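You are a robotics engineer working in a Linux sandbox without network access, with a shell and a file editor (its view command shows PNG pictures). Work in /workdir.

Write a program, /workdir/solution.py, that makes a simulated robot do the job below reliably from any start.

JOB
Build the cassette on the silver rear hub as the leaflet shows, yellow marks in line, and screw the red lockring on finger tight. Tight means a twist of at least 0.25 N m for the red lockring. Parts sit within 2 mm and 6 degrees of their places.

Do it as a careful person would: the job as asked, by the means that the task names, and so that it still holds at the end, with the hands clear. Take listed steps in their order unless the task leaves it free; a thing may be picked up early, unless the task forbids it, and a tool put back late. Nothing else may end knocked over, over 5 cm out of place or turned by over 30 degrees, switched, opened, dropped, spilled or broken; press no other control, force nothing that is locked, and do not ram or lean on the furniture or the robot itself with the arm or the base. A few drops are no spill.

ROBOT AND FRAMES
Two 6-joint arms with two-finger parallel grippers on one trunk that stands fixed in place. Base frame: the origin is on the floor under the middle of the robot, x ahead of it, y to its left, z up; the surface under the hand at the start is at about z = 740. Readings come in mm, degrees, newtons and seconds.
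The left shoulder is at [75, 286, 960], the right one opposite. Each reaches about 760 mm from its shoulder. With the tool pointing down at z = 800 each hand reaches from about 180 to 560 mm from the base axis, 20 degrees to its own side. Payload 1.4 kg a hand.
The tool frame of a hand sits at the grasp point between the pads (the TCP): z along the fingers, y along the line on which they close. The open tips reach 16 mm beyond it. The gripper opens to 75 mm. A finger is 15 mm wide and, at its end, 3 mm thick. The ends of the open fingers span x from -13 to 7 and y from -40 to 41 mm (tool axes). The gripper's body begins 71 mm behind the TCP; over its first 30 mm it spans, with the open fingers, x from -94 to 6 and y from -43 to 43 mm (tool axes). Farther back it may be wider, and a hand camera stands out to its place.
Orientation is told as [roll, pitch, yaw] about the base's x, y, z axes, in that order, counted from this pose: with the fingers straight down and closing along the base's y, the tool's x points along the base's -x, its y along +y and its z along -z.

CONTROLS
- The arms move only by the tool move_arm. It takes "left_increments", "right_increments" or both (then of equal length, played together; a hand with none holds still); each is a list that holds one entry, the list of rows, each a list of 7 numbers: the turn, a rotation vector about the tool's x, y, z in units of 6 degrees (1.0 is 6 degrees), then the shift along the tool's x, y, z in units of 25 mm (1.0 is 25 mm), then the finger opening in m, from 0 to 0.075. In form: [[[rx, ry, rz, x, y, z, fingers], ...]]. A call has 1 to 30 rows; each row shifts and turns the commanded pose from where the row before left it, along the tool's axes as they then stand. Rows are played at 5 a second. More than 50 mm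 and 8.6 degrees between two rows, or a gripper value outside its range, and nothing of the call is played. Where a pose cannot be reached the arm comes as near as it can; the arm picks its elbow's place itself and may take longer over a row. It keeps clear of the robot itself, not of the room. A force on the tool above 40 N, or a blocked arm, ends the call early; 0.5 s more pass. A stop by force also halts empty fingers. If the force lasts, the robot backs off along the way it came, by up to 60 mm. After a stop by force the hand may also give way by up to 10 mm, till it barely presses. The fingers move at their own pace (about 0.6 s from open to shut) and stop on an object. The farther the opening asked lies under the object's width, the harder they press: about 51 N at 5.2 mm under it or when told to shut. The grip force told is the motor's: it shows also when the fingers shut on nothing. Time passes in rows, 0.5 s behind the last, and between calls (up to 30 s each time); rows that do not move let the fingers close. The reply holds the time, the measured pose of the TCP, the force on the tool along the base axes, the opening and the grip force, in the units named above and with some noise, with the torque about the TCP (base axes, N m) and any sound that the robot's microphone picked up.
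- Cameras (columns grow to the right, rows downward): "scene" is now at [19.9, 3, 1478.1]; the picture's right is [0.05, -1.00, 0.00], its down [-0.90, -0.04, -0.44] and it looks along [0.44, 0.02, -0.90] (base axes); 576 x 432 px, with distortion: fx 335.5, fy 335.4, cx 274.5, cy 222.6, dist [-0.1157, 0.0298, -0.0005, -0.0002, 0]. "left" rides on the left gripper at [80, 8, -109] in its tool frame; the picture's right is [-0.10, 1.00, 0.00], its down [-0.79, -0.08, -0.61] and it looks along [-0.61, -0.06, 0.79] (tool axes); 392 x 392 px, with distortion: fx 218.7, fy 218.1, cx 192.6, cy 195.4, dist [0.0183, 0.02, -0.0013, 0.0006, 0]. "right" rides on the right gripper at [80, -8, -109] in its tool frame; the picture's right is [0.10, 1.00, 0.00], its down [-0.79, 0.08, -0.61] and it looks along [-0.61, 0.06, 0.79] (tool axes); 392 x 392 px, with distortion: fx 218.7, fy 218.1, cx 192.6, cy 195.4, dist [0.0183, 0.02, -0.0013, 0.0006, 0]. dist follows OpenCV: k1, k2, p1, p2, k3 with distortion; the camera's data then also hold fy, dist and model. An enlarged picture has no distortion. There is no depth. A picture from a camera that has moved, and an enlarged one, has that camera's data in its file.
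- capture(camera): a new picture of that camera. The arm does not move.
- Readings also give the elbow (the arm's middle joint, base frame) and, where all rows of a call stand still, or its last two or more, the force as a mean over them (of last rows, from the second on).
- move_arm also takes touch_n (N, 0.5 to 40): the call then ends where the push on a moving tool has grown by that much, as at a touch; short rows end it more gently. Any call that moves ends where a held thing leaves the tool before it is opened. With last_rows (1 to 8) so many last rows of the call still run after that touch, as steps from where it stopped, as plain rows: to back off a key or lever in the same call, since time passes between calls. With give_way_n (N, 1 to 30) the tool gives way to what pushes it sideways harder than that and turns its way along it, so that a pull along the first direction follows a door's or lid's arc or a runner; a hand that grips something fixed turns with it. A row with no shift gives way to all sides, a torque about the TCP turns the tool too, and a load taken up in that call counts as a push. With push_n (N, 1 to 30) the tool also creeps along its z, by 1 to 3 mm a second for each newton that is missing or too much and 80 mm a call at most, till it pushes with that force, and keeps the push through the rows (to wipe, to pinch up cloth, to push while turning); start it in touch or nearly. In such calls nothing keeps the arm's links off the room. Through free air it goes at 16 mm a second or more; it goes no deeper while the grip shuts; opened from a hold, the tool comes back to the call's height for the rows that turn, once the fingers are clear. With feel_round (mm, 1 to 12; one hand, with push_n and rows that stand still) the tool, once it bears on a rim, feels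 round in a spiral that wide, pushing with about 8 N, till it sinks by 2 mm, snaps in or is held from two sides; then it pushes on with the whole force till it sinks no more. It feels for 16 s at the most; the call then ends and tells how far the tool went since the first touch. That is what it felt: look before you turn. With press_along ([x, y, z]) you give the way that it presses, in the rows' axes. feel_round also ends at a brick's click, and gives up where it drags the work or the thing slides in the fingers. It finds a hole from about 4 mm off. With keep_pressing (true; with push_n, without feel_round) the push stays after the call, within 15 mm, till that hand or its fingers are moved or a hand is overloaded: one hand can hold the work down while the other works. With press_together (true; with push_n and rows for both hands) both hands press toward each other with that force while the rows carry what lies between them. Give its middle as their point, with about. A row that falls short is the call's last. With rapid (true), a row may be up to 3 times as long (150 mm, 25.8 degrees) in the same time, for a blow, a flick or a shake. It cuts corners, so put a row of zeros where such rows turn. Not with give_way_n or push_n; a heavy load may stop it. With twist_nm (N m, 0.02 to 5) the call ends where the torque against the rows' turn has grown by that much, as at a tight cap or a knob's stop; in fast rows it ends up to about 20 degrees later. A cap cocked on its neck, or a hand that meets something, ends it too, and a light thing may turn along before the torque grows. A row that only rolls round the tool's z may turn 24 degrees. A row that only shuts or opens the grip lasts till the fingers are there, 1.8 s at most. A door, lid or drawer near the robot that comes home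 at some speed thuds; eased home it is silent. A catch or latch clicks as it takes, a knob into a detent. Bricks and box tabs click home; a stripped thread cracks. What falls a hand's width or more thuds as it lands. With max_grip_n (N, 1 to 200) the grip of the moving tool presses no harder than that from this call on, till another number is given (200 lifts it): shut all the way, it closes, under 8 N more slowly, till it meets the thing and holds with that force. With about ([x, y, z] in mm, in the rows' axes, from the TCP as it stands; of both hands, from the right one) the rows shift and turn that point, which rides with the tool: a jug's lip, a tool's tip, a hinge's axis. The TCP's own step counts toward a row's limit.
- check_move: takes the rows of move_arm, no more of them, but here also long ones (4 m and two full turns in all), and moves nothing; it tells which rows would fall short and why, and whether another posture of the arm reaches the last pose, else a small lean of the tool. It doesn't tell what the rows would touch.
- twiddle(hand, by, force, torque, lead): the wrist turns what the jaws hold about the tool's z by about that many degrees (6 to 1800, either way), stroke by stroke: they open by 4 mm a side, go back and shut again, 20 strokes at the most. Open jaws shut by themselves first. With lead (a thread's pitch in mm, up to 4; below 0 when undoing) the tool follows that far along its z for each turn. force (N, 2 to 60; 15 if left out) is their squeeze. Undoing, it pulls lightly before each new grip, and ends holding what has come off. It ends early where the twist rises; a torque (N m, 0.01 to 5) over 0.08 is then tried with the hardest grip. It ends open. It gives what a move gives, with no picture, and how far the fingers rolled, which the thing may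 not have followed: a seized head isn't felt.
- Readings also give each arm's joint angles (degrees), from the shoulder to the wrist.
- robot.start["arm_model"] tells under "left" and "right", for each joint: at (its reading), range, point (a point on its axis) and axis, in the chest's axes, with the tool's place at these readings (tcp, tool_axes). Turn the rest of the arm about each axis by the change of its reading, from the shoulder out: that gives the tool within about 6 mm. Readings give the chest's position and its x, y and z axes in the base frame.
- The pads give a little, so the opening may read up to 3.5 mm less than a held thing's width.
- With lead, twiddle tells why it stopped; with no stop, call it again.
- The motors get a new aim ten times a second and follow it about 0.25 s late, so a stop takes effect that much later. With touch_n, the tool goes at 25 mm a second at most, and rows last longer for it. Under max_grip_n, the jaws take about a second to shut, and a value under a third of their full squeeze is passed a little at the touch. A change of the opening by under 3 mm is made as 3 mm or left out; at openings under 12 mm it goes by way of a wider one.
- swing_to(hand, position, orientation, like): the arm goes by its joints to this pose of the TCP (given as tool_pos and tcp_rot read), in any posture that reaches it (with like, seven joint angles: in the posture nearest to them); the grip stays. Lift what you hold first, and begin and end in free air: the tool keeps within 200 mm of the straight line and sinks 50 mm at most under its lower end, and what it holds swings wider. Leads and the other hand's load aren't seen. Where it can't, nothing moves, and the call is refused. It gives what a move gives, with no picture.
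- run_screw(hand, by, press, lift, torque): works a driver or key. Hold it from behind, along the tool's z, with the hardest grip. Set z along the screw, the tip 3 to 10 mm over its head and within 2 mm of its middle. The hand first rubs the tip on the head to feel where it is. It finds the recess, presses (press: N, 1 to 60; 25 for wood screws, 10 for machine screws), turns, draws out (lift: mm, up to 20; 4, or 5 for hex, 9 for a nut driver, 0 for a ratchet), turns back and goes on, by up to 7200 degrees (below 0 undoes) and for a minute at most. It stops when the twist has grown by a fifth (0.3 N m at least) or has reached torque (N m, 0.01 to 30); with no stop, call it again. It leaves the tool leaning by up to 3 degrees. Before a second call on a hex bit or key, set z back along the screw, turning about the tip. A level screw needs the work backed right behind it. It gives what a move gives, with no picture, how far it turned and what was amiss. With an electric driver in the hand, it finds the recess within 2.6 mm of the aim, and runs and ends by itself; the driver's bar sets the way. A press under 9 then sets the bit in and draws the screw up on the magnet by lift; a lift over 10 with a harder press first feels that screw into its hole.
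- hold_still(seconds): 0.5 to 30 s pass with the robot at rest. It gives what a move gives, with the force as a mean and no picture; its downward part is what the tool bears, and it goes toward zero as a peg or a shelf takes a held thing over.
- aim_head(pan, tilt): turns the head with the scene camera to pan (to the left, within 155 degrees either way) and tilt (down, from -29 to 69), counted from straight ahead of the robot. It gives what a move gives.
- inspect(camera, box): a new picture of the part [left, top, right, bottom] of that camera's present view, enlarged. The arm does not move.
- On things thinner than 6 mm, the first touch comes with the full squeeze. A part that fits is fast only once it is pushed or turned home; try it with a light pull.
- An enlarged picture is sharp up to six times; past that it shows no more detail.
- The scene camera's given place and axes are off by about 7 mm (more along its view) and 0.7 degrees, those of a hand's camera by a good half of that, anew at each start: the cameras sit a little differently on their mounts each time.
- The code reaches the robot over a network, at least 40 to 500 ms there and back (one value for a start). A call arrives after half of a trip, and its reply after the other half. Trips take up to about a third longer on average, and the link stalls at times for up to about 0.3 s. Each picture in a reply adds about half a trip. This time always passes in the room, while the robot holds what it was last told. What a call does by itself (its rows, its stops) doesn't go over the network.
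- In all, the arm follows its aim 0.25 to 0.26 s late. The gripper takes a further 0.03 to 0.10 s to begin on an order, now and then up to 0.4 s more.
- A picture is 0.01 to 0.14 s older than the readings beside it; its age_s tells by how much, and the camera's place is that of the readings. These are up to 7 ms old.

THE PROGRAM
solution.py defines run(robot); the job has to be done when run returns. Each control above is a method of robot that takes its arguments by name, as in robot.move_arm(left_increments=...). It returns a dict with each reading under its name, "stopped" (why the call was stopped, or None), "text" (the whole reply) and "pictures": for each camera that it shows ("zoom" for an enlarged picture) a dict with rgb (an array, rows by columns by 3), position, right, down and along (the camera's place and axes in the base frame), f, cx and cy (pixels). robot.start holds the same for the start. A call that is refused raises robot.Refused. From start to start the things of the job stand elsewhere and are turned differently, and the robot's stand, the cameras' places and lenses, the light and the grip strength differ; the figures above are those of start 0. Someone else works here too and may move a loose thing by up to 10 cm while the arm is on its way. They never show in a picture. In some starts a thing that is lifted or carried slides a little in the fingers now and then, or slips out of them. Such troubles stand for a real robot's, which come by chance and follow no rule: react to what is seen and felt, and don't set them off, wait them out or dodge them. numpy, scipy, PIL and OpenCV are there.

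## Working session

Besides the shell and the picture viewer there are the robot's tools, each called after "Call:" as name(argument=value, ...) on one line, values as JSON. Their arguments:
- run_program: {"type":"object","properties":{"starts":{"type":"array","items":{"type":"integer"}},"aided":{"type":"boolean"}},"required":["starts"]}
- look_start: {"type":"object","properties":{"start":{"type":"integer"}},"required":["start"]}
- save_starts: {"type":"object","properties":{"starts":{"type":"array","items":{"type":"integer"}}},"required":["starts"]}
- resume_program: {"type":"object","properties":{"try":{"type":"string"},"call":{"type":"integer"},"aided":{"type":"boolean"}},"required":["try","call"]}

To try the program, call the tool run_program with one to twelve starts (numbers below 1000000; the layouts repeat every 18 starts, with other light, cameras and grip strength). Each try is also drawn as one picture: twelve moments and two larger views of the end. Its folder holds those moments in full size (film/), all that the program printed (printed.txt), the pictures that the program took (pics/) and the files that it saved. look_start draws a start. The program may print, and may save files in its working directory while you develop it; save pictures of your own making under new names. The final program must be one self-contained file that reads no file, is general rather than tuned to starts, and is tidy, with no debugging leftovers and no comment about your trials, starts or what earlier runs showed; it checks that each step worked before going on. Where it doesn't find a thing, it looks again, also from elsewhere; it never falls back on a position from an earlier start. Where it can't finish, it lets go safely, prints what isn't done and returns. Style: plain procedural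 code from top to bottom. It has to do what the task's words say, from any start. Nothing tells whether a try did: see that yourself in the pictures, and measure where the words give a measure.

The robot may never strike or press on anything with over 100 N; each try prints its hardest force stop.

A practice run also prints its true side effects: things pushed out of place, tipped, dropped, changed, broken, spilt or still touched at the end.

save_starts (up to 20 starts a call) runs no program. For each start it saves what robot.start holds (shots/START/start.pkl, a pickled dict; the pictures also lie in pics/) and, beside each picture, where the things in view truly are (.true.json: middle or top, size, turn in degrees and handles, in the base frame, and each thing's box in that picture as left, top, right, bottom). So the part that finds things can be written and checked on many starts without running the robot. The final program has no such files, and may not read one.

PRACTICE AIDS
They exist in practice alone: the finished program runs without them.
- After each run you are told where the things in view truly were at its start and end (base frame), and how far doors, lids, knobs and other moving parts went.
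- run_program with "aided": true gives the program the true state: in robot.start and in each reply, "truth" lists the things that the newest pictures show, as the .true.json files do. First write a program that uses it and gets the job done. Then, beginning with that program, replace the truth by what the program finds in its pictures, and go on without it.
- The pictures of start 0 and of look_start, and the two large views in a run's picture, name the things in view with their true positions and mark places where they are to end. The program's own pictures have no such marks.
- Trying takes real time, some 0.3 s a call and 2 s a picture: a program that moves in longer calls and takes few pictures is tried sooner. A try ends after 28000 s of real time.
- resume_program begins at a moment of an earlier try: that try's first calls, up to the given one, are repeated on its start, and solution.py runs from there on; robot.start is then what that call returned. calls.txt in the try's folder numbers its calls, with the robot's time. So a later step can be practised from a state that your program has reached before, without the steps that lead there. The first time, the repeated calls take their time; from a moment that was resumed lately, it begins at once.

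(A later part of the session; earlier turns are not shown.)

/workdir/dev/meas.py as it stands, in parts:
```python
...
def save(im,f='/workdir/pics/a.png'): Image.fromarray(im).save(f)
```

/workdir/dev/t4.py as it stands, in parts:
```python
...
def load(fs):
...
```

Call:
run_program(starts=[424,425,426,427,428,429,430,431,432,433,434,435])

```text
start 424: the program ran to its end; ended at 1951 s after 896 calls; force stops 0; side effects: none; picture: runs/074_start424/film.png
truly, at the start (base frame, mm): twenty-eight-tooth sprocket middle [550.0, 370.0, 770.0], turned -78.0 degrees; black spacer ring middle [375.0, -80.0, 772.0], turned -90.0 degrees; twenty-four-tooth sprocket middle [555.0, 215.0, 770.0], turned -105.0 degrees; black spacer ring middle [375.0, -155.0, 772.0], turned -90.0 degrees; twenty-one-tooth sprocket middle [390.0, 380.0, 770.0], turned -70.0 degrees; black spacer ring middle [375.0, -230.0, 772.0], turned -90.0 degrees; nineteen-tooth sprocket middle [405.0, 255.0, 770.0], turned -98.0 degrees; black spacer ring middle [460.0, -80.0, 772.0], turned -90.0 degrees; seventeen-tooth sprocket middle [565.0, -95.0, 770.0], turned -76.0 degrees; black spacer ring middle [460.0, -155.0, 772.0], turned -90.0 degrees; fifteen-tooth sprocket middle [390.0, 145.0, 770.0], turned -108.0 degrees; black spacer ring middle [460.0, -230.0, 772.0], turned -90.0 degrees; thirteen-tooth sprocket middle [570.0, -290.0, 770.0], turned -81.0 degrees; eleven-tooth sprocket middle [570.0, -198.0, 771.0], turned -102.0 degrees; red lockring middle [425.0, -305.0, 766.0], turned -90.0 degrees
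truly, at the end (base frame, mm): twenty-eight-tooth sprocket middle [535.0, 45.0, 848.0], turned -90.0 degrees; twenty-four-tooth sprocket middle [535.0, 45.0, 853.0], turned -91.0 degrees; twenty-one-tooth sprocket middle [535.0, 45.0, 857.0], turned -91.0 degrees; black spacer ring middle [535.0, 45.0, 874.0], turned -90.0 degrees; nineteen-tooth sprocket middle [535.0, 45.0, 862.0], turned -91.0 degrees; seventeen-tooth sprocket middle [535.0, 45.0, 867.0], turned -91.0 degrees; fifteen-tooth sprocket middle [535.0, 45.0, 871.0], turned -91.0 degrees; thirteen-tooth sprocket middle [535.0, 45.0, 876.0], turned -91.0 degrees; eleven-tooth sprocket middle [535.0, 45.0, 879.0], turned -91.0 degrees; red lockring middle [535.0, 45.0, 881.0], turned -147.0 degrees
Looking again, because the 17-tooth sprocket doesn't go onto the splines.
The cassette is built and the lockring is tight.

start 425: the program ran to its end; ended at 1476 s after 774 calls; force stops 0; side effects: none; picture: runs/074_start425/film.png
truly, at the start (base frame, mm): twenty-eight-tooth sprocket middle [500.0, 270.0, 770.0], turned -78.0 degrees; black spacer ring middle [325.0, -180.0, 772.0], turned -90.0 degrees; twenty-four-tooth sprocket middle [505.0, 115.0, 770.0], turned -105.0 degrees; black spacer ring middle [325.0, -255.0, 772.0], turned -90.0 degrees; twenty-one-tooth sprocket middle [340.0, 280.0, 770.0], turned -70.0 degrees; black spacer ring middle [325.0, -330.0, 772.0], turned -90.0 degrees; nineteen-tooth sprocket middle [355.0, 155.0, 770.0], turned -98.0 degrees; black spacer ring middle [410.0, -180.0, 772.0], turned -90.0 degrees; seventeen-tooth sprocket middle [515.0, -195.0, 770.0], turned -76.0 degrees; black spacer ring middle [410.0, -255.0, 772.0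], turned -90.0 degrees; fifteen-tooth sprocket middle [340.0, 45.0, 770.0], turned -108.0 degrees; black spacer ring middle [410.0, -330.0, 772.0], turned -90.0 degrees; thirteen-tooth sprocket middle [520.0, -390.0, 770.0], turned -81.0 degrees; eleven-tooth sprocket middle [520.0, -298.0, 771.0], turned -102.0 degrees; red lockring middle [375.0, -405.0, 766.0], turned -90.0 degrees; cassette job board middle [425.0, -55.0, 756.0], turned -90.0 degrees
truly, at the end (base frame, mm): twenty-eight-tooth sprocket middle [485.0, -55.0, 848.0], turned -90.0 degrees; black spacer ring middle [485.0, -55.0, 855.0], turned -89.0 degrees; twenty-four-tooth sprocket middle [485.0, -55.0, 853.0], turned -90.0 degrees; black spacer ring middle [485.0, -55.0, 864.0], turned -89.0 degrees; twenty-one-tooth sprocket middle [485.0, -55.0, 857.0], turned -91.0 degrees; black spacer ring middle [485.0, -55.0, 874.0], turned -90.0 degrees; nineteen-tooth sprocket middle [485.0, -55.0, 862.0], turned -91.0 degrees; black spacer ring middle [485.0, -55.0, 850.0], turned -88.0 degrees; seventeen-tooth sprocket middle [485.0, -55.0, 867.0], turned -91.0 degrees; black spacer ring middle [485.0, -55.0, 860.0], turned -88.0 degrees; fifteen-tooth sprocket middle [485.0, -55.0, 871.0], turned -91.0 degrees; black spacer ring middle [485.0, -55.0, 869.0], turned -89.0 degrees; thirteen-tooth sprocket middle [485.0, -55.0, 876.0], turned -91.0 degrees; eleven-tooth sprocket middle [485.0, -55.0, 879.0], turned -91.0 degrees; red lockring middle [485.0, -55.0, 881.0], turned -147.0 degrees
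The cassette is built and the lockring is tight.

start 426: the program ran to its end; ended at 1529 s after 780 calls; force stops 0; side effects: none; picture: runs/074_start426/film.png
truly, at the start (base frame, mm): twenty-eight-tooth sprocket middle [500.0, 220.0, 770.0], turned -78.0 degrees; black spacer ring middle [325.0, -230.0, 772.0], turned -90.0 degrees; twenty-four-tooth sprocket middle [505.0, 65.0, 770.0], turned -105.0 degrees; black spacer ring middle [325.0, -305.0, 772.0], turned -90.0 degrees; twenty-one-tooth sprocket middle [340.0, 230.0, 770.0], turned -70.0 degrees; black spacer ring middle [325.0, -380.0, 772.0], turned -90.0 degrees; nineteen-tooth sprocket middle [355.0, 105.0, 770.0], turned -98.0 degrees; black spacer ring middle [410.0, -230.0, 772.0], turned -90.0 degrees; seventeen-tooth sprocket middle [515.0, -245.0, 770.0], turned -76.0 degrees; black spacer ring middle [410.0, -305.0, 772.0], turned -90.0 degrees; fifteen-tooth sprocket middle [340.0, -5.0, 770.0], turned -108.0 degrees; black spacer ring middle [410.0, -380.0, 772.0], turned -90.0 degrees; eleven-tooth sprocket middle [520.0, -348.0, 771.0], turned -102.0 degrees; red lockring middle [375.0, -455.0, 766.0], turned -90.0 degrees; cassette job board middle [425.0, -105.0, 756.0], turned -90.0 degrees; silver rear hub middle [485.0, -105.0, 819.0], turned -90.0 degrees
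truly, at the end (base frame, mm): twenty-eight-tooth sprocket middle [485.0, -105.0, 848.0], turned -90.0 degrees; black spacer ring middle [485.0, -105.0, 855.0], turned -91.0 degrees; twenty-four-tooth sprocket middle [485.0, -105.0, 853.0], turned -91.0 degrees; twenty-one-tooth sprocket middle [485.0, -105.0, 857.0], turned -91.0 degrees; nineteen-tooth sprocket middle [485.0, -105.0, 862.0], turned -91.0 degrees; black spacer ring middle [485.0, -105.0, 850.0], turned -91.0 degrees; seventeen-tooth sprocket middle [485.0, -105.0, 867.0], turned -91.0 degrees; black spacer ring middle [485.0, -104.0, 860.0], turned -92.0 degrees; fifteen-tooth sprocket middle [485.0, -105.0, 871.0], turned -91.0 degrees; thirteen-tooth sprocket middle [485.0, -105.0, 876.0], turned -91.0 degrees; eleven-tooth sprocket middle [485.0, -105.0, 879.0], turned -91.0 degrees; red lockring middle [485.0, -105.0, 881.0], turned -153.0 degrees
The cassette is built and the lockring is tight.

start 427: the program ran to its end; ended at 1889 s after 861 calls; force stops 0; side effects: none; picture: runs/074_start427/film.png
truly, at the start (base frame, mm): twenty-eight-tooth sprocket middle [450.0, 420.0, 770.0], turned -78.0 degrees; black spacer ring middle [275.0, -30.0, 772.0], turned -90.0 degrees; twenty-four-tooth sprocket middle [455.0, 265.0, 770.0], turned -105.0 degrees; black spacer ring middle [275.0, -105.0, 772.0], turned -90.0 degrees; twenty-one-tooth sprocket middle [290.0, 430.0, 770.0], turned -70.0 degrees; black spacer ring middle [275.0, -180.0, 772.0], turned -90.0 degrees; nineteen-tooth sprocket middle [305.0, 305.0, 770.0], turned -98.0 degrees; black spacer ring middle [360.0, -30.0, 772.0], turned -90.0 degrees; seventeen-tooth sprocket middle [465.0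, -45.0, 770.0], turned -76.0 degrees; black spacer ring middle [360.0, -105.0, 772.0], turned -90.0 degrees; fifteen-tooth sprocket middle [290.0, 195.0, 770.0], turned -108.0 degrees; black spacer ring middle [360.0, -180.0, 772.0], turned -90.0 degrees; thirteen-tooth sprocket middle [470.0, -240.0, 770.0], turned -81.0 degrees; eleven-tooth sprocket middle [470.0, -148.0, 771.0], turned -102.0 degrees; red lockring middle [325.0, -255.0, 766.0], turned -90.0 degrees; silver rear hub middle [435.0, 95.0, 819.0], turned -90.0 degrees
truly, at the end (base frame, mm): twenty-eight-tooth sprocket middle [435.0, 96.0, 848.0], turned -91.0 degrees; black spacer ring middle [435.0, 96.0, 855.0], turned -90.0 degrees; twenty-four-tooth sprocket middle [435.0, 96.0, 853.0], turned -91.0 degrees; twenty-one-tooth sprocket middle [435.0, 96.0, 857.0], turned -91.0 degrees; nineteen-tooth sprocket middle [435.0, 96.0, 862.0], turned -91.0 degrees; black spacer ring middle [435.0, 96.0, 850.0], turned -91.0 degrees; seventeen-tooth sprocket middle [435.0, 96.0, 867.0], turned -91.0 degrees; black spacer ring middle [435.0, 96.0, 860.0], turned -92.0 degrees; fifteen-tooth sprocket middle [435.0, 96.0, 871.0], turned -91.0 degrees; thirteen-tooth sprocket middle [435.0, 96.0, 876.0], turned -91.0 degrees; eleven-tooth sprocket middle [435.0, 96.0, 879.0], turned -91.0 degrees; red lockring middle [435.0, 96.0, 881.0], turned -155.0 degrees
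The cassette is built and the lockring is tight.

start 428: the program ran to its end; ended at 2117 s after 1000 calls; force stops 0; side effects: none; picture: runs/074_start428/film.png
truly, at the start (base frame, mm): twenty-eight-tooth sprocket middle [550.0, 270.0, 770.0], turned -78.0 degrees; black spacer ring middle [375.0, -180.0, 772.0], turned -90.0 degrees; twenty-four-tooth sprocket middle [555.0, 115.0, 770.0], turned -105.0 degrees; black spacer ring middle [375.0, -255.0, 772.0], turned -90.0 degrees; twenty-one-tooth sprocket middle [390.0, 280.0, 770.0], turned -70.0 degrees; black spacer ring middle [375.0, -330.0, 772.0], turned -90.0 degrees; nineteen-tooth sprocket middle [405.0, 155.0, 770.0], turned -98.0 degrees; black spacer ring middle [460.0, -180.0, 772.0], turned -90.0 degrees; seventeen-tooth sprocket middle [565.0, -195.0, 770.0], turned -76.0 degrees; black spacer ring middle [460.0, -255.0, 772.0], turned -90.0 degrees; fifteen-tooth sprocket middle [390.0, 45.0, 770.0], turned -108.0 degrees; black spacer ring middle [460.0, -330.0, 772.0], turned -90.0 degrees; thirteen-tooth sprocket middle [570.0, -390.0, 770.0], turned -81.0 degrees; eleven-tooth sprocket middle [570.0, -298.0, 771.0], turned -102.0 degrees; red lockring middle [425.0, -405.0, 766.0], turned -90.0 degrees; cassette job board middle [475.0, -55.0, 756.0], turned -90.0 degrees
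truly, at the end (base frame, mm): twenty-eight-tooth sprocket middle [535.0, -55.0, 848.0], turned -90.0 degrees; twenty-four-tooth sprocket middle [535.0, -55.0, 853.0], turned -91.0 degrees; twenty-one-tooth sprocket middle [535.0, -55.0, 857.0], turned -91.0 degrees; black spacer ring middle [535.0, -56.0, 874.0], turned -88.0 degrees; nineteen-tooth sprocket middle [535.0, -55.0, 862.0], turned -91.0 degrees; seventeen-tooth sprocket middle [535.0, -55.0, 867.0], turned -91.0 degrees; fifteen-tooth sprocket middle [535.0, -55.0, 871.0], turned -91.0 degrees; thirteen-tooth sprocket middle [535.0, -55.0, 876.0], turned -91.0 degrees; eleven-tooth sprocket middle [535.0, -55.0, 879.0], turned -91.0 degrees; red lockring middle [535.0, -55.0, 881.0], turned -142.0 degrees
The cassette is built and the lockring is tight.

start 429: the program ran to its end; ended at 1742 s after 867 calls; force stops 0; side effects: none; picture: runs/074_start429/film.png
truly, at the start (base frame, mm): twenty-eight-tooth sprocket middle [450.0, 270.0, 770.0], turned -78.0 degrees; black spacer ring middle [275.0, -180.0, 772.0], turned -90.0 degrees; twenty-four-tooth sprocket middle [455.0, 115.0, 770.0], turned -105.0 degrees; black spacer ring middle [275.0, -255.0, 772.0], turned -90.0 degrees; twenty-one-tooth sprocket middle [290.0, 280.0, 770.0], turned -70.0 degrees; black spacer ring middle [275.0, -330.0, 772.0], turned -90.0 degrees; nineteen-tooth sprocket middle [305.0, 155.0, 770.0], turned -98.0 degrees; black spacer ring middle [360.0, -180.0, 772.0], turned -90.0 degrees; seventeen-tooth sprocket middle [465.0, -195.0, 770.0], turned -76.0 degrees; black spacer ring middle [360.0, -255.0, 772.0], turned -90.0 degrees; fifteen-tooth sprocket middle [290.0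, 45.0, 770.0], turned -108.0 degrees; black spacer ring middle [360.0, -330.0, 772.0], turned -90.0 degrees; thirteen-tooth sprocket middle [470.0, -390.0, 770.0], turned -81.0 degrees; eleven-tooth sprocket middle [470.0, -298.0, 771.0], turned -102.0 degrees; red lockring middle [325.0, -405.0, 766.0], turned -90.0 degrees; cassette job board middle [375.0, -55.0, 756.0], turned -90.0 degrees
truly, at the end (base frame, mm): twenty-eight-tooth sprocket middle [435.0, -54.0, 848.0], turned -90.0 degrees; black spacer ring middle [435.0, -54.0, 855.0], turned -92.0 degrees; twenty-four-tooth sprocket middle [435.0, -54.0, 853.0], turned -90.0 degrees; black spacer ring middle [435.0, -54.0, 864.0], turned -92.0 degrees; twenty-one-tooth sprocket middle [435.0, -54.0, 857.0], turned -91.0 degrees; nineteen-tooth sprocket middle [435.0, -54.0, 862.0], turned -91.0 degrees; black spacer ring middle [435.0, -54.0, 850.0], turned -89.0 degrees; seventeen-tooth sprocket middle [435.0, -54.0, 867.0], turned -91.0 degrees; black spacer ring middle [435.0, -54.0, 860.0], turned -90.0 degrees; fifteen-tooth sprocket middle [435.0, -54.0, 871.0], turned -91.0 degrees; black spacer ring middle [435.0, -54.0, 869.0], turned -87.0 degrees; thirteen-tooth sprocket middle [435.0, -54.0, 876.0], turned -91.0 degrees; eleven-tooth sprocket middle [435.0, -54.0, 879.0], turned -91.0 degrees; red lockring middle [435.0, -54.0, 881.0], turned -139.0 degrees
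The cassette is built and the lockring is tight.

start 430: the program ran to its end; ended at 2024 s after 912 calls; force stops 0; side effects: none; picture: runs/074_start430/film.png
truly, at the start (base frame, mm): twenty-eight-tooth sprocket middle [500.0, 220.0, 770.0], turned -78.0 degrees; black spacer ring middle [325.0, -230.0, 772.0], turned -90.0 degrees; twenty-four-tooth sprocket middle [505.0, 65.0, 770.0], turned -105.0 degrees; black spacer ring middle [325.0, -305.0, 772.0], turned -90.0 degrees; twenty-one-tooth sprocket middle [340.0, 230.0, 770.0], turned -70.0 degrees; black spacer ring middle [325.0, -380.0, 772.0], turned -90.0 degrees; nineteen-tooth sprocket middle [355.0, 105.0, 770.0], turned -98.0 degrees; black spacer ring middle [410.0, -230.0, 772.0], turned -90.0 degrees; seventeen-tooth sprocket middle [515.0, -245.0, 770.0], turned -76.0 degrees; black spacer ring middle [410.0, -305.0, 772.0], turned -90.0 degrees; fifteen-tooth sprocket middle [340.0, -5.0, 770.0], turned -108.0 degrees; black spacer ring middle [410.0, -380.0, 772.0], turned -90.0 degrees; thirteen-tooth sprocket middle [520.0, -440.0, 770.0], turned -81.0 degrees; eleven-tooth sprocket middle [520.0, -348.0, 771.0], turned -102.0 degrees; red lockring middle [375.0, -455.0, 766.0], turned -90.0 degrees; cassette job board middle [425.0, -105.0, 756.0], turned -90.0 degrees
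truly, at the end (base frame, mm): twenty-eight-tooth sprocket middle [485.0, -105.0, 848.0], turned -90.0 degrees; black spacer ring middle [485.0, -105.0, 855.0], turned -90.0 degrees; twenty-four-tooth sprocket middle [485.0, -105.0, 853.0], turned -91.0 degrees; twenty-one-tooth sprocket middle [485.0, -105.0, 857.0], turned -91.0 degrees; nineteen-tooth sprocket middle [485.0, -105.0, 862.0], turned -91.0 degrees; black spacer ring middle [485.0, -105.0, 850.0], turned -91.0 degrees; seventeen-tooth sprocket middle [485.0, -105.0, 867.0], turned -91.0 degrees; black spacer ring middle [485.0, -105.0, 860.0], turned -93.0 degrees; fifteen-tooth sprocket middle [485.0, -105.0, 871.0], turned -91.0 degrees; thirteen-tooth sprocket middle [485.0, -105.0, 876.0], turned -91.0 degrees; eleven-tooth sprocket middle [485.0, -105.0, 879.0], turned -91.0 degrees; red lockring middle [485.0, -105.0, 881.0], turned -151.0 degrees
Looking again, because the spacer doesn't go onto the splines.
The cassette is built and the lockring is tight.

start 431: the program ran to its end; ended at 2217 s after 1082 calls; force stops 0; side effects: none; picture: runs/074_start431/film.png
truly, at the start (base frame, mm): twenty-eight-tooth sprocket middle [550.0, 320.0, 770.0], turned -78.0 degrees; black spacer ring middle [375.0, -130.0, 772.0], turned -90.0 degrees; twenty-four-tooth sprocket middle [555.0, 165.0, 770.0], turned -105.0 degrees; black spacer ring middle [375.0, -205.0, 772.0], turned -90.0 degrees; twenty-one-tooth sprocket middle [390.0, 330.0, 770.0], turned -70.0 degrees; black spacer ring middle [375.0, -280.0, 772.0], turned -90.0 degrees; nineteen-tooth sprocket middle [405.0, 205.0, 770.0], turned -98.0 degrees; black spacer ring middle [460.0, -130.0,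 772.0], turned -90.0 degrees; seventeen-tooth sprocket middle [565.0, -145.0, 770.0], turned -76.0 degrees; black spacer ring middle [460.0, -205.0, 772.0], turned -90.0 degrees; fifteen-tooth sprocket middle [390.0, 95.0, 770.0], turned -108.0 degrees; black spacer ring middle [460.0, -280.0, 772.0], turned -90.0 degrees; thirteen-tooth sprocket middle [570.0, -340.0, 770.0], turned -81.0 degrees; eleven-tooth sprocket middle [570.0, -248.0, 771.0], turned -102.0 degrees; red lockring middle [425.0, -355.0, 766.0], turned -90.0 degrees
truly, at the end (base frame, mm): twenty-eight-tooth sprocket middle [535.0, -5.0, 848.0], turned -90.0 degrees; twenty-four-tooth sprocket middle [535.0, -5.0, 853.0], turned -91.0 degrees; twenty-one-tooth sprocket middle [535.0, -5.0, 857.0], turned -91.0 degrees; black spacer ring middle [535.0, -5.0, 874.0], turned -91.0 degrees; nineteen-tooth sprocket middle [535.0, -5.0, 862.0], turned -91.0 degrees; seventeen-tooth sprocket middle [535.0, -5.0, 867.0], turned -91.0 degrees; fifteen-tooth sprocket middle [535.0, -5.0, 871.0], turned -91.0 degrees; thirteen-tooth sprocket middle [535.0, -5.0, 876.0], turned -91.0 degrees; eleven-tooth sprocket middle [535.0, -5.0, 879.0], turned -91.0 degrees; red lockring middle [535.0, -5.0, 881.0], turned -146.0 degrees
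Turning the lockring back, because it has caught without holding.
The cassette is built and the lockring is tight.

start 432: the program ran to its end; ended at 2023 s after 924 calls; force stops 0; side effects: none; picture: runs/074_start432/film.png
truly, at the start (base frame, mm): twenty-eight-tooth sprocket middle [450.0, 320.0, 770.0], turned -78.0 degrees; black spacer ring middle [275.0, -130.0, 772.0], turned -90.0 degrees; twenty-four-tooth sprocket middle [455.0, 165.0, 770.0], turned -105.0 degrees; black spacer ring middle [275.0, -205.0, 772.0], turned -90.0 degrees; twenty-one-tooth sprocket middle [290.0, 330.0, 770.0], turned -70.0 degrees; black spacer ring middle [275.0, -280.0, 772.0], turned -90.0 degrees; nineteen-tooth sprocket middle [305.0, 205.0, 770.0], turned -98.0 degrees; black spacer ring middle [360.0, -130.0, 772.0], turned -90.0 degrees; seventeen-tooth sprocket middle [465.0, -145.0, 770.0], turned -76.0 degrees; black spacer ring middle [360.0, -205.0, 772.0], turned -90.0 degrees; fifteen-tooth sprocket middle [290.0, 95.0, 770.0], turned -108.0 degrees; black spacer ring middle [360.0, -280.0, 772.0], turned -90.0 degrees; thirteen-tooth sprocket middle [470.0, -340.0, 770.0], turned -81.0 degrees; eleven-tooth sprocket middle [470.0, -248.0, 771.0], turned -102.0 degrees; red lockring middle [325.0, -355.0, 766.0], turned -90.0 degrees; cassette job board middle [375.0, -5.0, 756.0], turned -90.0 degrees
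truly, at the end (base frame, mm): twenty-eight-tooth sprocket middle [435.0, -5.0, 848.0], turned -90.0 degrees; black spacer ring middle [435.0, -5.0, 855.0], turned -91.0 degrees; twenty-four-tooth sprocket middle [435.0, -5.0, 853.0], turned -90.0 degrees; black spacer ring middle [435.0, -5.0, 864.0], turned -91.0 degrees; twenty-one-tooth sprocket middle [435.0, -5.0, 857.0], turned -91.0 degrees; black spacer ring middle [435.0, -5.0, 874.0], turned -92.0 degrees; nineteen-tooth sprocket middle [435.0, -5.0, 862.0], turned -91.0 degrees; black spacer ring middle [435.0, -5.0, 850.0], turned -91.0 degrees; seventeen-tooth sprocket middle [435.0, -5.0, 867.0], turned -91.0 degrees; black spacer ring middle [435.0, -5.0, 860.0], turned -91.0 degrees; fifteen-tooth sprocket middle [435.0, -5.0, 871.0], turned -91.0 degrees; black spacer ring middle [435.0, -5.0, 869.0], turned -90.0 degrees; thirteen-tooth sprocket middle [435.0, -5.0, 876.0], turned -91.0 degrees; eleven-tooth sprocket middle [435.0, -5.0, 879.0], turned -91.0 degrees; red lockring middle [435.0, -5.0, 881.0], turned -147.0 degrees
Looking again, because the right arm was stopped in row 5 (right hand): the held thing left the tool; the commanded pose is now the measured one.
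The cassette is built and the lockring is tight.

start 433: the program ran to its end; ended at 1837 s after 765 calls; force stops 0; side effects: none; picture: runs/074_start433/film.png
truly, at the start (base frame, mm): twenty-eight-tooth sprocket middle [500.0, 320.0, 770.0], turned -78.0 degrees; black spacer ring middle [325.0, -130.0, 772.0], turned -90.0 degrees; twenty-four-tooth sprocket middle [505.0, 165.0, 770.0], turned -105.0 degrees; black spacer ring middle [325.0, -205.0, 772.0], turned -90.0 degrees; twenty-one-tooth sprocket middle [340.0, 330.0, 770.0], turned -70.0 degrees; black spacer ring middle [325.0, -280.0, 772.0], turned -90.0 degrees; nineteen-tooth sprocket middle [355.0, 205.0, 770.0], turned -98.0 degrees; black spacer ring middle [410.0, -130.0, 772.0], turned -90.0 degrees; seventeen-tooth sprocket middle [515.0, -145.0, 770.0], turned -76.0 degrees; black spacer ring middle [410.0, -205.0, 772.0], turned -90.0 degrees; fifteen-tooth sprocket middle [340.0, 95.0, 770.0], turned -108.0 degrees; black spacer ring middle [410.0, -280.0, 772.0], turned -90.0 degrees; thirteen-tooth sprocket middle [520.0, -340.0, 770.0], turned -81.0 degrees; eleven-tooth sprocket middle [520.0, -248.0, 771.0], turned -102.0 degrees; red lockring middle [375.0, -355.0, 766.0], turned -90.0 degrees; cassette job board middle [425.0, -5.0, 756.0], turned -90.0 degrees
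truly, at the end (base frame, mm): twenty-eight-tooth sprocket middle [485.0, -4.0, 848.0], turned -90.0 degrees; black spacer ring middle [485.0, -4.0, 855.0], turned -92.0 degrees; twenty-four-tooth sprocket middle [485.0, -4.0, 853.0], turned -91.0 degrees; black spacer ring middle [485.0, -4.0, 864.0], turned -91.0 degrees; twenty-one-tooth sprocket middle [485.0, -4.0, 857.0], turned -91.0 degrees; black spacer ring middle [485.0, -4.0, 874.0], turned -91.0 degrees; nineteen-tooth sprocket middle [485.0, -4.0, 862.0], turned -91.0 degrees; black spacer ring middle [485.0, -5.0, 850.0], turned -91.0 degrees; seventeen-tooth sprocket middle [485.0, -4.0, 867.0], turned -91.0 degrees; black spacer ring middle [485.0, -4.0, 860.0], turned -91.0 degrees; fifteen-tooth sprocket middle [485.0, -5.0, 871.0], turned -91.0 degrees; black spacer ring middle [485.0, -5.0, 869.0], turned -91.0 degrees; thirteen-tooth sprocket middle [485.0, -4.0, 876.0], turned -91.0 degrees; eleven-tooth sprocket middle [485.0, -4.0, 879.0], turned -91.0 degrees; red lockring middle [485.0, -4.0, 881.0], turned -155.0 degrees
The cassette is built and the lockring is tight.

start 434: the program ran to its end; ended at 1703 s after 835 calls; force stops 0; side effects: none; picture: runs/074_start434/film.png
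truly, at the start (base frame, mm): twenty-eight-tooth sprocket middle [450.0, 270.0, 770.0], turned -78.0 degrees; black spacer ring middle [275.0, -180.0, 772.0], turned -90.0 degrees; twenty-four-tooth sprocket middle [455.0, 115.0, 770.0], turned -105.0 degrees; black spacer ring middle [275.0, -255.0, 772.0], turned -90.0 degrees; twenty-one-tooth sprocket middle [290.0, 280.0, 770.0], turned -70.0 degrees; black spacer ring middle [275.0, -330.0, 772.0], turned -90.0 degrees; nineteen-tooth sprocket middle [305.0, 155.0, 770.0], turned -98.0 degrees; black spacer ring middle [360.0, -180.0, 772.0], turned -90.0 degrees; seventeen-tooth sprocket middle [465.0, -195.0, 770.0], turned -76.0 degrees; black spacer ring middle [360.0, -255.0, 772.0], turned -90.0 degrees; fifteen-tooth sprocket middle [290.0, 45.0, 770.0], turned -108.0 degrees; black spacer ring middle [360.0, -330.0, 772.0], turned -90.0 degrees; thirteen-tooth sprocket middle [470.0, -390.0, 770.0], turned -81.0 degrees; eleven-tooth sprocket middle [470.0, -298.0, 771.0], turned -102.0 degrees; red lockring middle [325.0, -405.0, 766.0], turned -90.0 degrees; cassette job board middle [375.0, -55.0, 756.0], turned -90.0 degrees
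truly, at the end (base frame, mm): twenty-eight-tooth sprocket middle [435.0, -54.0, 848.0], turned -90.0 degrees; black spacer ring middle [435.0, -54.0, 855.0], turned -89.0 degrees; twenty-four-tooth sprocket middle [435.0, -54.0, 853.0], turned -91.0 degrees; black spacer ring middle [435.0, -54.0, 864.0], turned -89.0 degrees; twenty-one-tooth sprocket middle [435.0, -54.0, 857.0], turned -91.0 degrees; nineteen-tooth sprocket middle [435.0, -54.0, 862.0], turned -91.0 degrees; black spacer ring middle [435.0, -54.0, 850.0], turned -87.0 degrees; seventeen-tooth sprocket middle [435.0, -54.0, 867.0], turned -90.0 degrees; black spacer ring middle [435.0, -54.0, 860.0], turned -89.0 degrees; fifteen-tooth sprocket middle [435.0, -54.0, 871.0], turned -90.0 degrees; black spacer ring middle [435.0, -54.0, 869.0], turned -88.0 degrees; thirteen-tooth sprocket middle [435.0, -54.0, 876.0], turned -91.0 degrees; eleven-tooth sprocket middle [435.0, -54.0, 879.0], turned -91.0 degrees; red lockring middle [435.0, -54.0, 881.0], turned -146.0 degrees
The cassette is built and the lockring is tight.

start 435: the program ran to its end; ended at 1854 s after 917 calls; force stops 0; side effects: none; picture: runs/074_start435/film.png
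truly, at the start (base frame, mm): twenty-eight-tooth sprocket middle [500.0, 420.0, 770.0], turned -78.0 degrees; black spacer ring middle [325.0, -30.0, 772.0], turned -90.0 degrees; twenty-four-tooth sprocket middle [505.0, 265.0, 770.0], turned -105.0 degrees; black spacer ring middle [325.0, -105.0, 772.0], turned -90.0 degrees; twenty-one-tooth sprocket middle [340.0, 430.0, 770.0], turned -70.0 degrees; black spacer ring middle [325.0, -180.0, 772.0], turned -90.0 degrees; nineteen-tooth sprocket middle [355.0, 305.0, 770.0], turned -98.0 degrees; black spacer ring middle [410.0, -30.0, 772.0], turned -90.0 degrees; seventeen-tooth sprocket middle [515.0, -45.0, 770.0], turned -76.0 degrees; black spacer ring middle [410.0, -105.0, 772.0], turned -90.0 degrees; fifteen-tooth sprocket middle [340.0, 195.0, 770.0], turned -108.0 degrees; black spacer ring middle [410.0, -180.0, 772.0], turned -90.0 degrees; thirteen-tooth sprocket middle [520.0, -240.0, 770.0], turned -81.0 degrees; eleven-tooth sprocket middle [520.0, -148.0, 771.0], turned -102.0 degrees; red lockring middle [375.0, -255.0, 766.0], turned -90.0 degrees; cassette job board middle [425.0, 95.0, 756.0], turned -90.0 degrees
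truly, at the end (base frame, mm): twenty-eight-tooth sprocket middle [485.0, 95.0, 848.0], turned -90.0 degrees; black spacer ring middle [485.0, 95.0, 855.0], turned -93.0 degrees; twenty-four-tooth sprocket middle [485.0, 95.0, 853.0], turned -91.0 degrees; black spacer ring middle [485.0, 95.0, 864.0], turned -93.0 degrees; twenty-one-tooth sprocket middle [485.0, 95.0, 857.0], turned -91.0 degrees; nineteen-tooth sprocket middle [485.0, 95.0, 862.0], turned -91.0 degrees; black spacer ring middle [485.0, 95.0, 850.0], turned -92.0 degrees; seventeen-tooth sprocket middle [485.0, 95.0, 867.0], turned -91.0 degrees; black spacer ring middle [485.0, 95.0, 860.0], turned -93.0 degrees; fifteen-tooth sprocket middle [485.0, 95.0, 871.0], turned -91.0 degrees; black spacer ring middle [485.0, 95.0, 869.0], turned -92.0 degrees; thirteen-tooth sprocket middle [485.0, 95.0, 876.0], turned -91.0 degrees; eleven-tooth sprocket middle [485.0, 95.0, 879.0], turned -91.0 degrees; red lockring middle [485.0, 95.0, 881.0], turned -152.0 degrees
The cassette is built and the lockring is tight.
```

View /workdir/runs/074_start432/film.png

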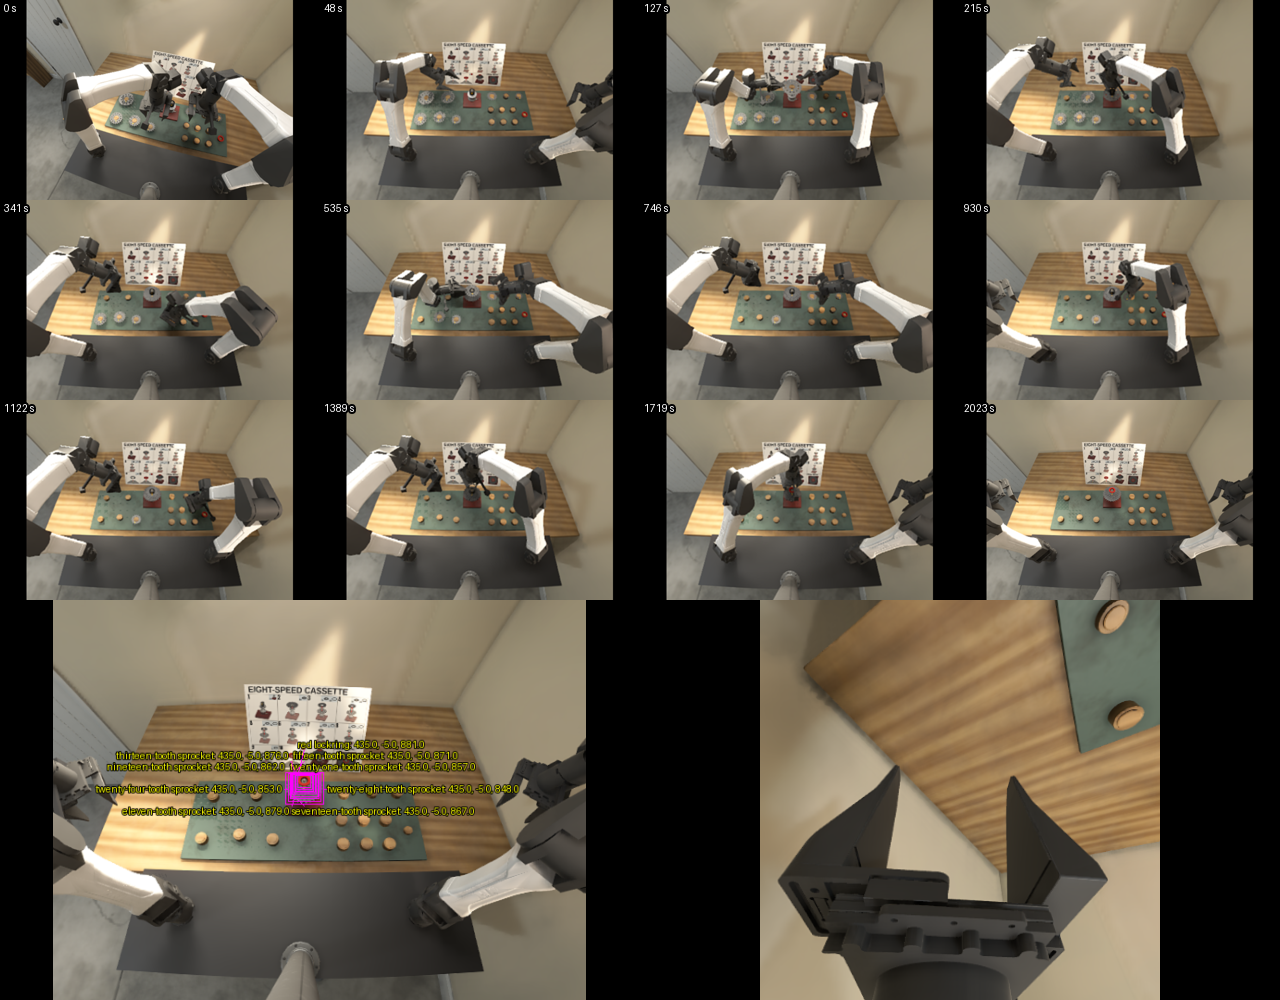

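```bash
cd /workdir; for s in 432; do find runs/074_start$s -maxdepth 1 | head -20; grep -n -a -i -E "left the tool|thud|stopped" runs/074_start$s/calls.txt | head; head -5 runs/074_start$s/calls.txt | cut -c1-200; done
```

```text
runs/074_start432
runs/074_start432/film
runs/074_start432/calls.txt
runs/074_start432/solution.py
runs/074_start432/printed.txt
runs/074_start432/pics
runs/074_start432/film.png
1 5.5 s move_arm
2 9.3 s move_arm
3 14.1 s move_arm
4 18.0 s move_arm
5 18.3 s inspect
```

```bash
cd /workdir; grep -n aim_head runs/074_start432/calls.txt; n=$(grep aim_head runs/074_start432/calls.txt | sed -n 2p | cut -d' ' -f1); sed -n "$((n-14)),$((n+8))p" runs/074_start432/calls.txt; find runs/074_start432/pics -name '*.png' | wc -l; find runs/074_start432/pics -name '*.png' | sort | head -5; cmp solution.py runs/074_start432/solution.py && echo same
```

```text
9:9 23.1 s aim_head
402:402 882.4 s aim_head
475:475 1007.6 s aim_head
388 841.5 s inspect
389 846.0 s move_arm
390 846.4 s inspect
391 850.6 s move_arm
392 851.0 s inspect
393 853.3 s move_arm
394 855.6 s move_arm
395 857.6 s move_arm
396 859.5 s move_arm
397 862.6 s move_arm
398 867.9 s move_arm
399 871.8 s move_arm
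400 877.2 s move_arm
401 881.1 s move_arm
402 882.4 s aim_head
403 882.8 s capture
404 883.4 s inspect
405 884.0 s inspect
406 884.6 s inspect
407 885.2 s inspect
408 885.8 s inspect
409 886.4 s inspect
410 887.0 s inspect
531
runs/074_start432/pics/000_left.png
runs/074_start432/pics/000_right.png
runs/074_start432/pics/000_scene.png
runs/074_start432/pics/007_zoom.png
runs/074_start432/pics/008_zoom.png
same
```

```bash
cd /workdir; sed -n 397,482p runs/074_start432/calls.txt | awk '{printf "%s:%s ", $1, substr($4,1,4)}'; echo; python3 - <<'E'
import glob,json,os
from PIL import Image, ImageDraw
d='runs/074_start432/pics/'
fs=sorted(glob.glob(d+'*.png'))
print([os.path.basename(f) for f in fs if 'scene' in f])
j=json.load(open(fs[200][:-4]+'.json')); print({k:(v if not isinstance(v,list) else '..') for k,v in j.items()})
E
```

```text
397:move 398:move 399:move 400:move 401:move 402:aim_ 403:capt 404:insp 405:insp 406:insp 407:insp 408:insp 409:insp 410:insp 411:insp 412:insp 413:insp 414:insp 415:insp 416:insp 417:insp 418:insp 419:insp 420:insp 421:insp 422:insp 423:insp 424:insp 425:insp 426:insp 427:insp 428:insp 429:insp 430:insp 431:move 432:insp 433:insp 434:move 435:insp 436:insp 437:move 438:insp 439:insp 440:move 441:insp 442:move 443:insp 444:move 445:insp 446:move 447:move 448:move 449:insp 450:insp 451:move 452:insp 453:insp 454:insp 455:move 456:insp 457:insp 458:insp 459:move 460:insp 461:insp 462:insp 463:move 464:insp 465:insp 466:insp 467:move 468:insp 469:insp 470:insp 471:move 472:move 473:move 474:move 475:aim_ 476:capt 477:insp 478:insp 479:insp 480:insp 481:insp 482:insp 
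['000_scene.png', '013_scene.png', '451_scene.png', '526_scene.png']
{'position': '..', 'right': '..', 'down': '..', 'along': '..', 'f': 1052.9, 'cx': 170.6, 'cy': 555.3, 'age_s': 0.033}
```

```bash
cd /workdir; python3 - <<'E'
import glob,os
from PIL import Image, ImageDraw
d='runs/074_start432/pics/'
fs=[f for f in sorted(glob.glob(d+'*.png')) if 436<=int(os.path.basename(f)[:3])<=524]
print([os.path.basename(f)[:3] for f in fs])
pick=[f for f in fs if int(os.path.basename(f)[:3])<=451][-4:]+[f for f in fs if int(os.path.basename(f)[:3])>=479][::2][:8]
W=Image.new('RGB',(4*320,3*320))
for i,f in enumerate(pick):
    im=Image.open(f).convert('RGB'); im.thumbnail((320,320)); ImageDraw.Draw(im).text((3,3),os.path.basename(f),fill='yellow'); W.paste(im,(i%4*320,i//4*320))
W.save('dev/v432.png')
E
```

```text
['437', '439', '451', '452', '453', '454', '455', '456', '457', '458', '459', '460', '461', '462', '463', '464', '465', '466', '467', '468', '469', '470', '471', '472', '473', '474', '475', '476', '477', '478', '480', '481', '483', '484', '487', '488', '490', '492', '494', '498', '499', '501', '502', '503', '505', '506', '507', '510', '511', '512', '514', '515', '516', '518', '519', '520']
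```

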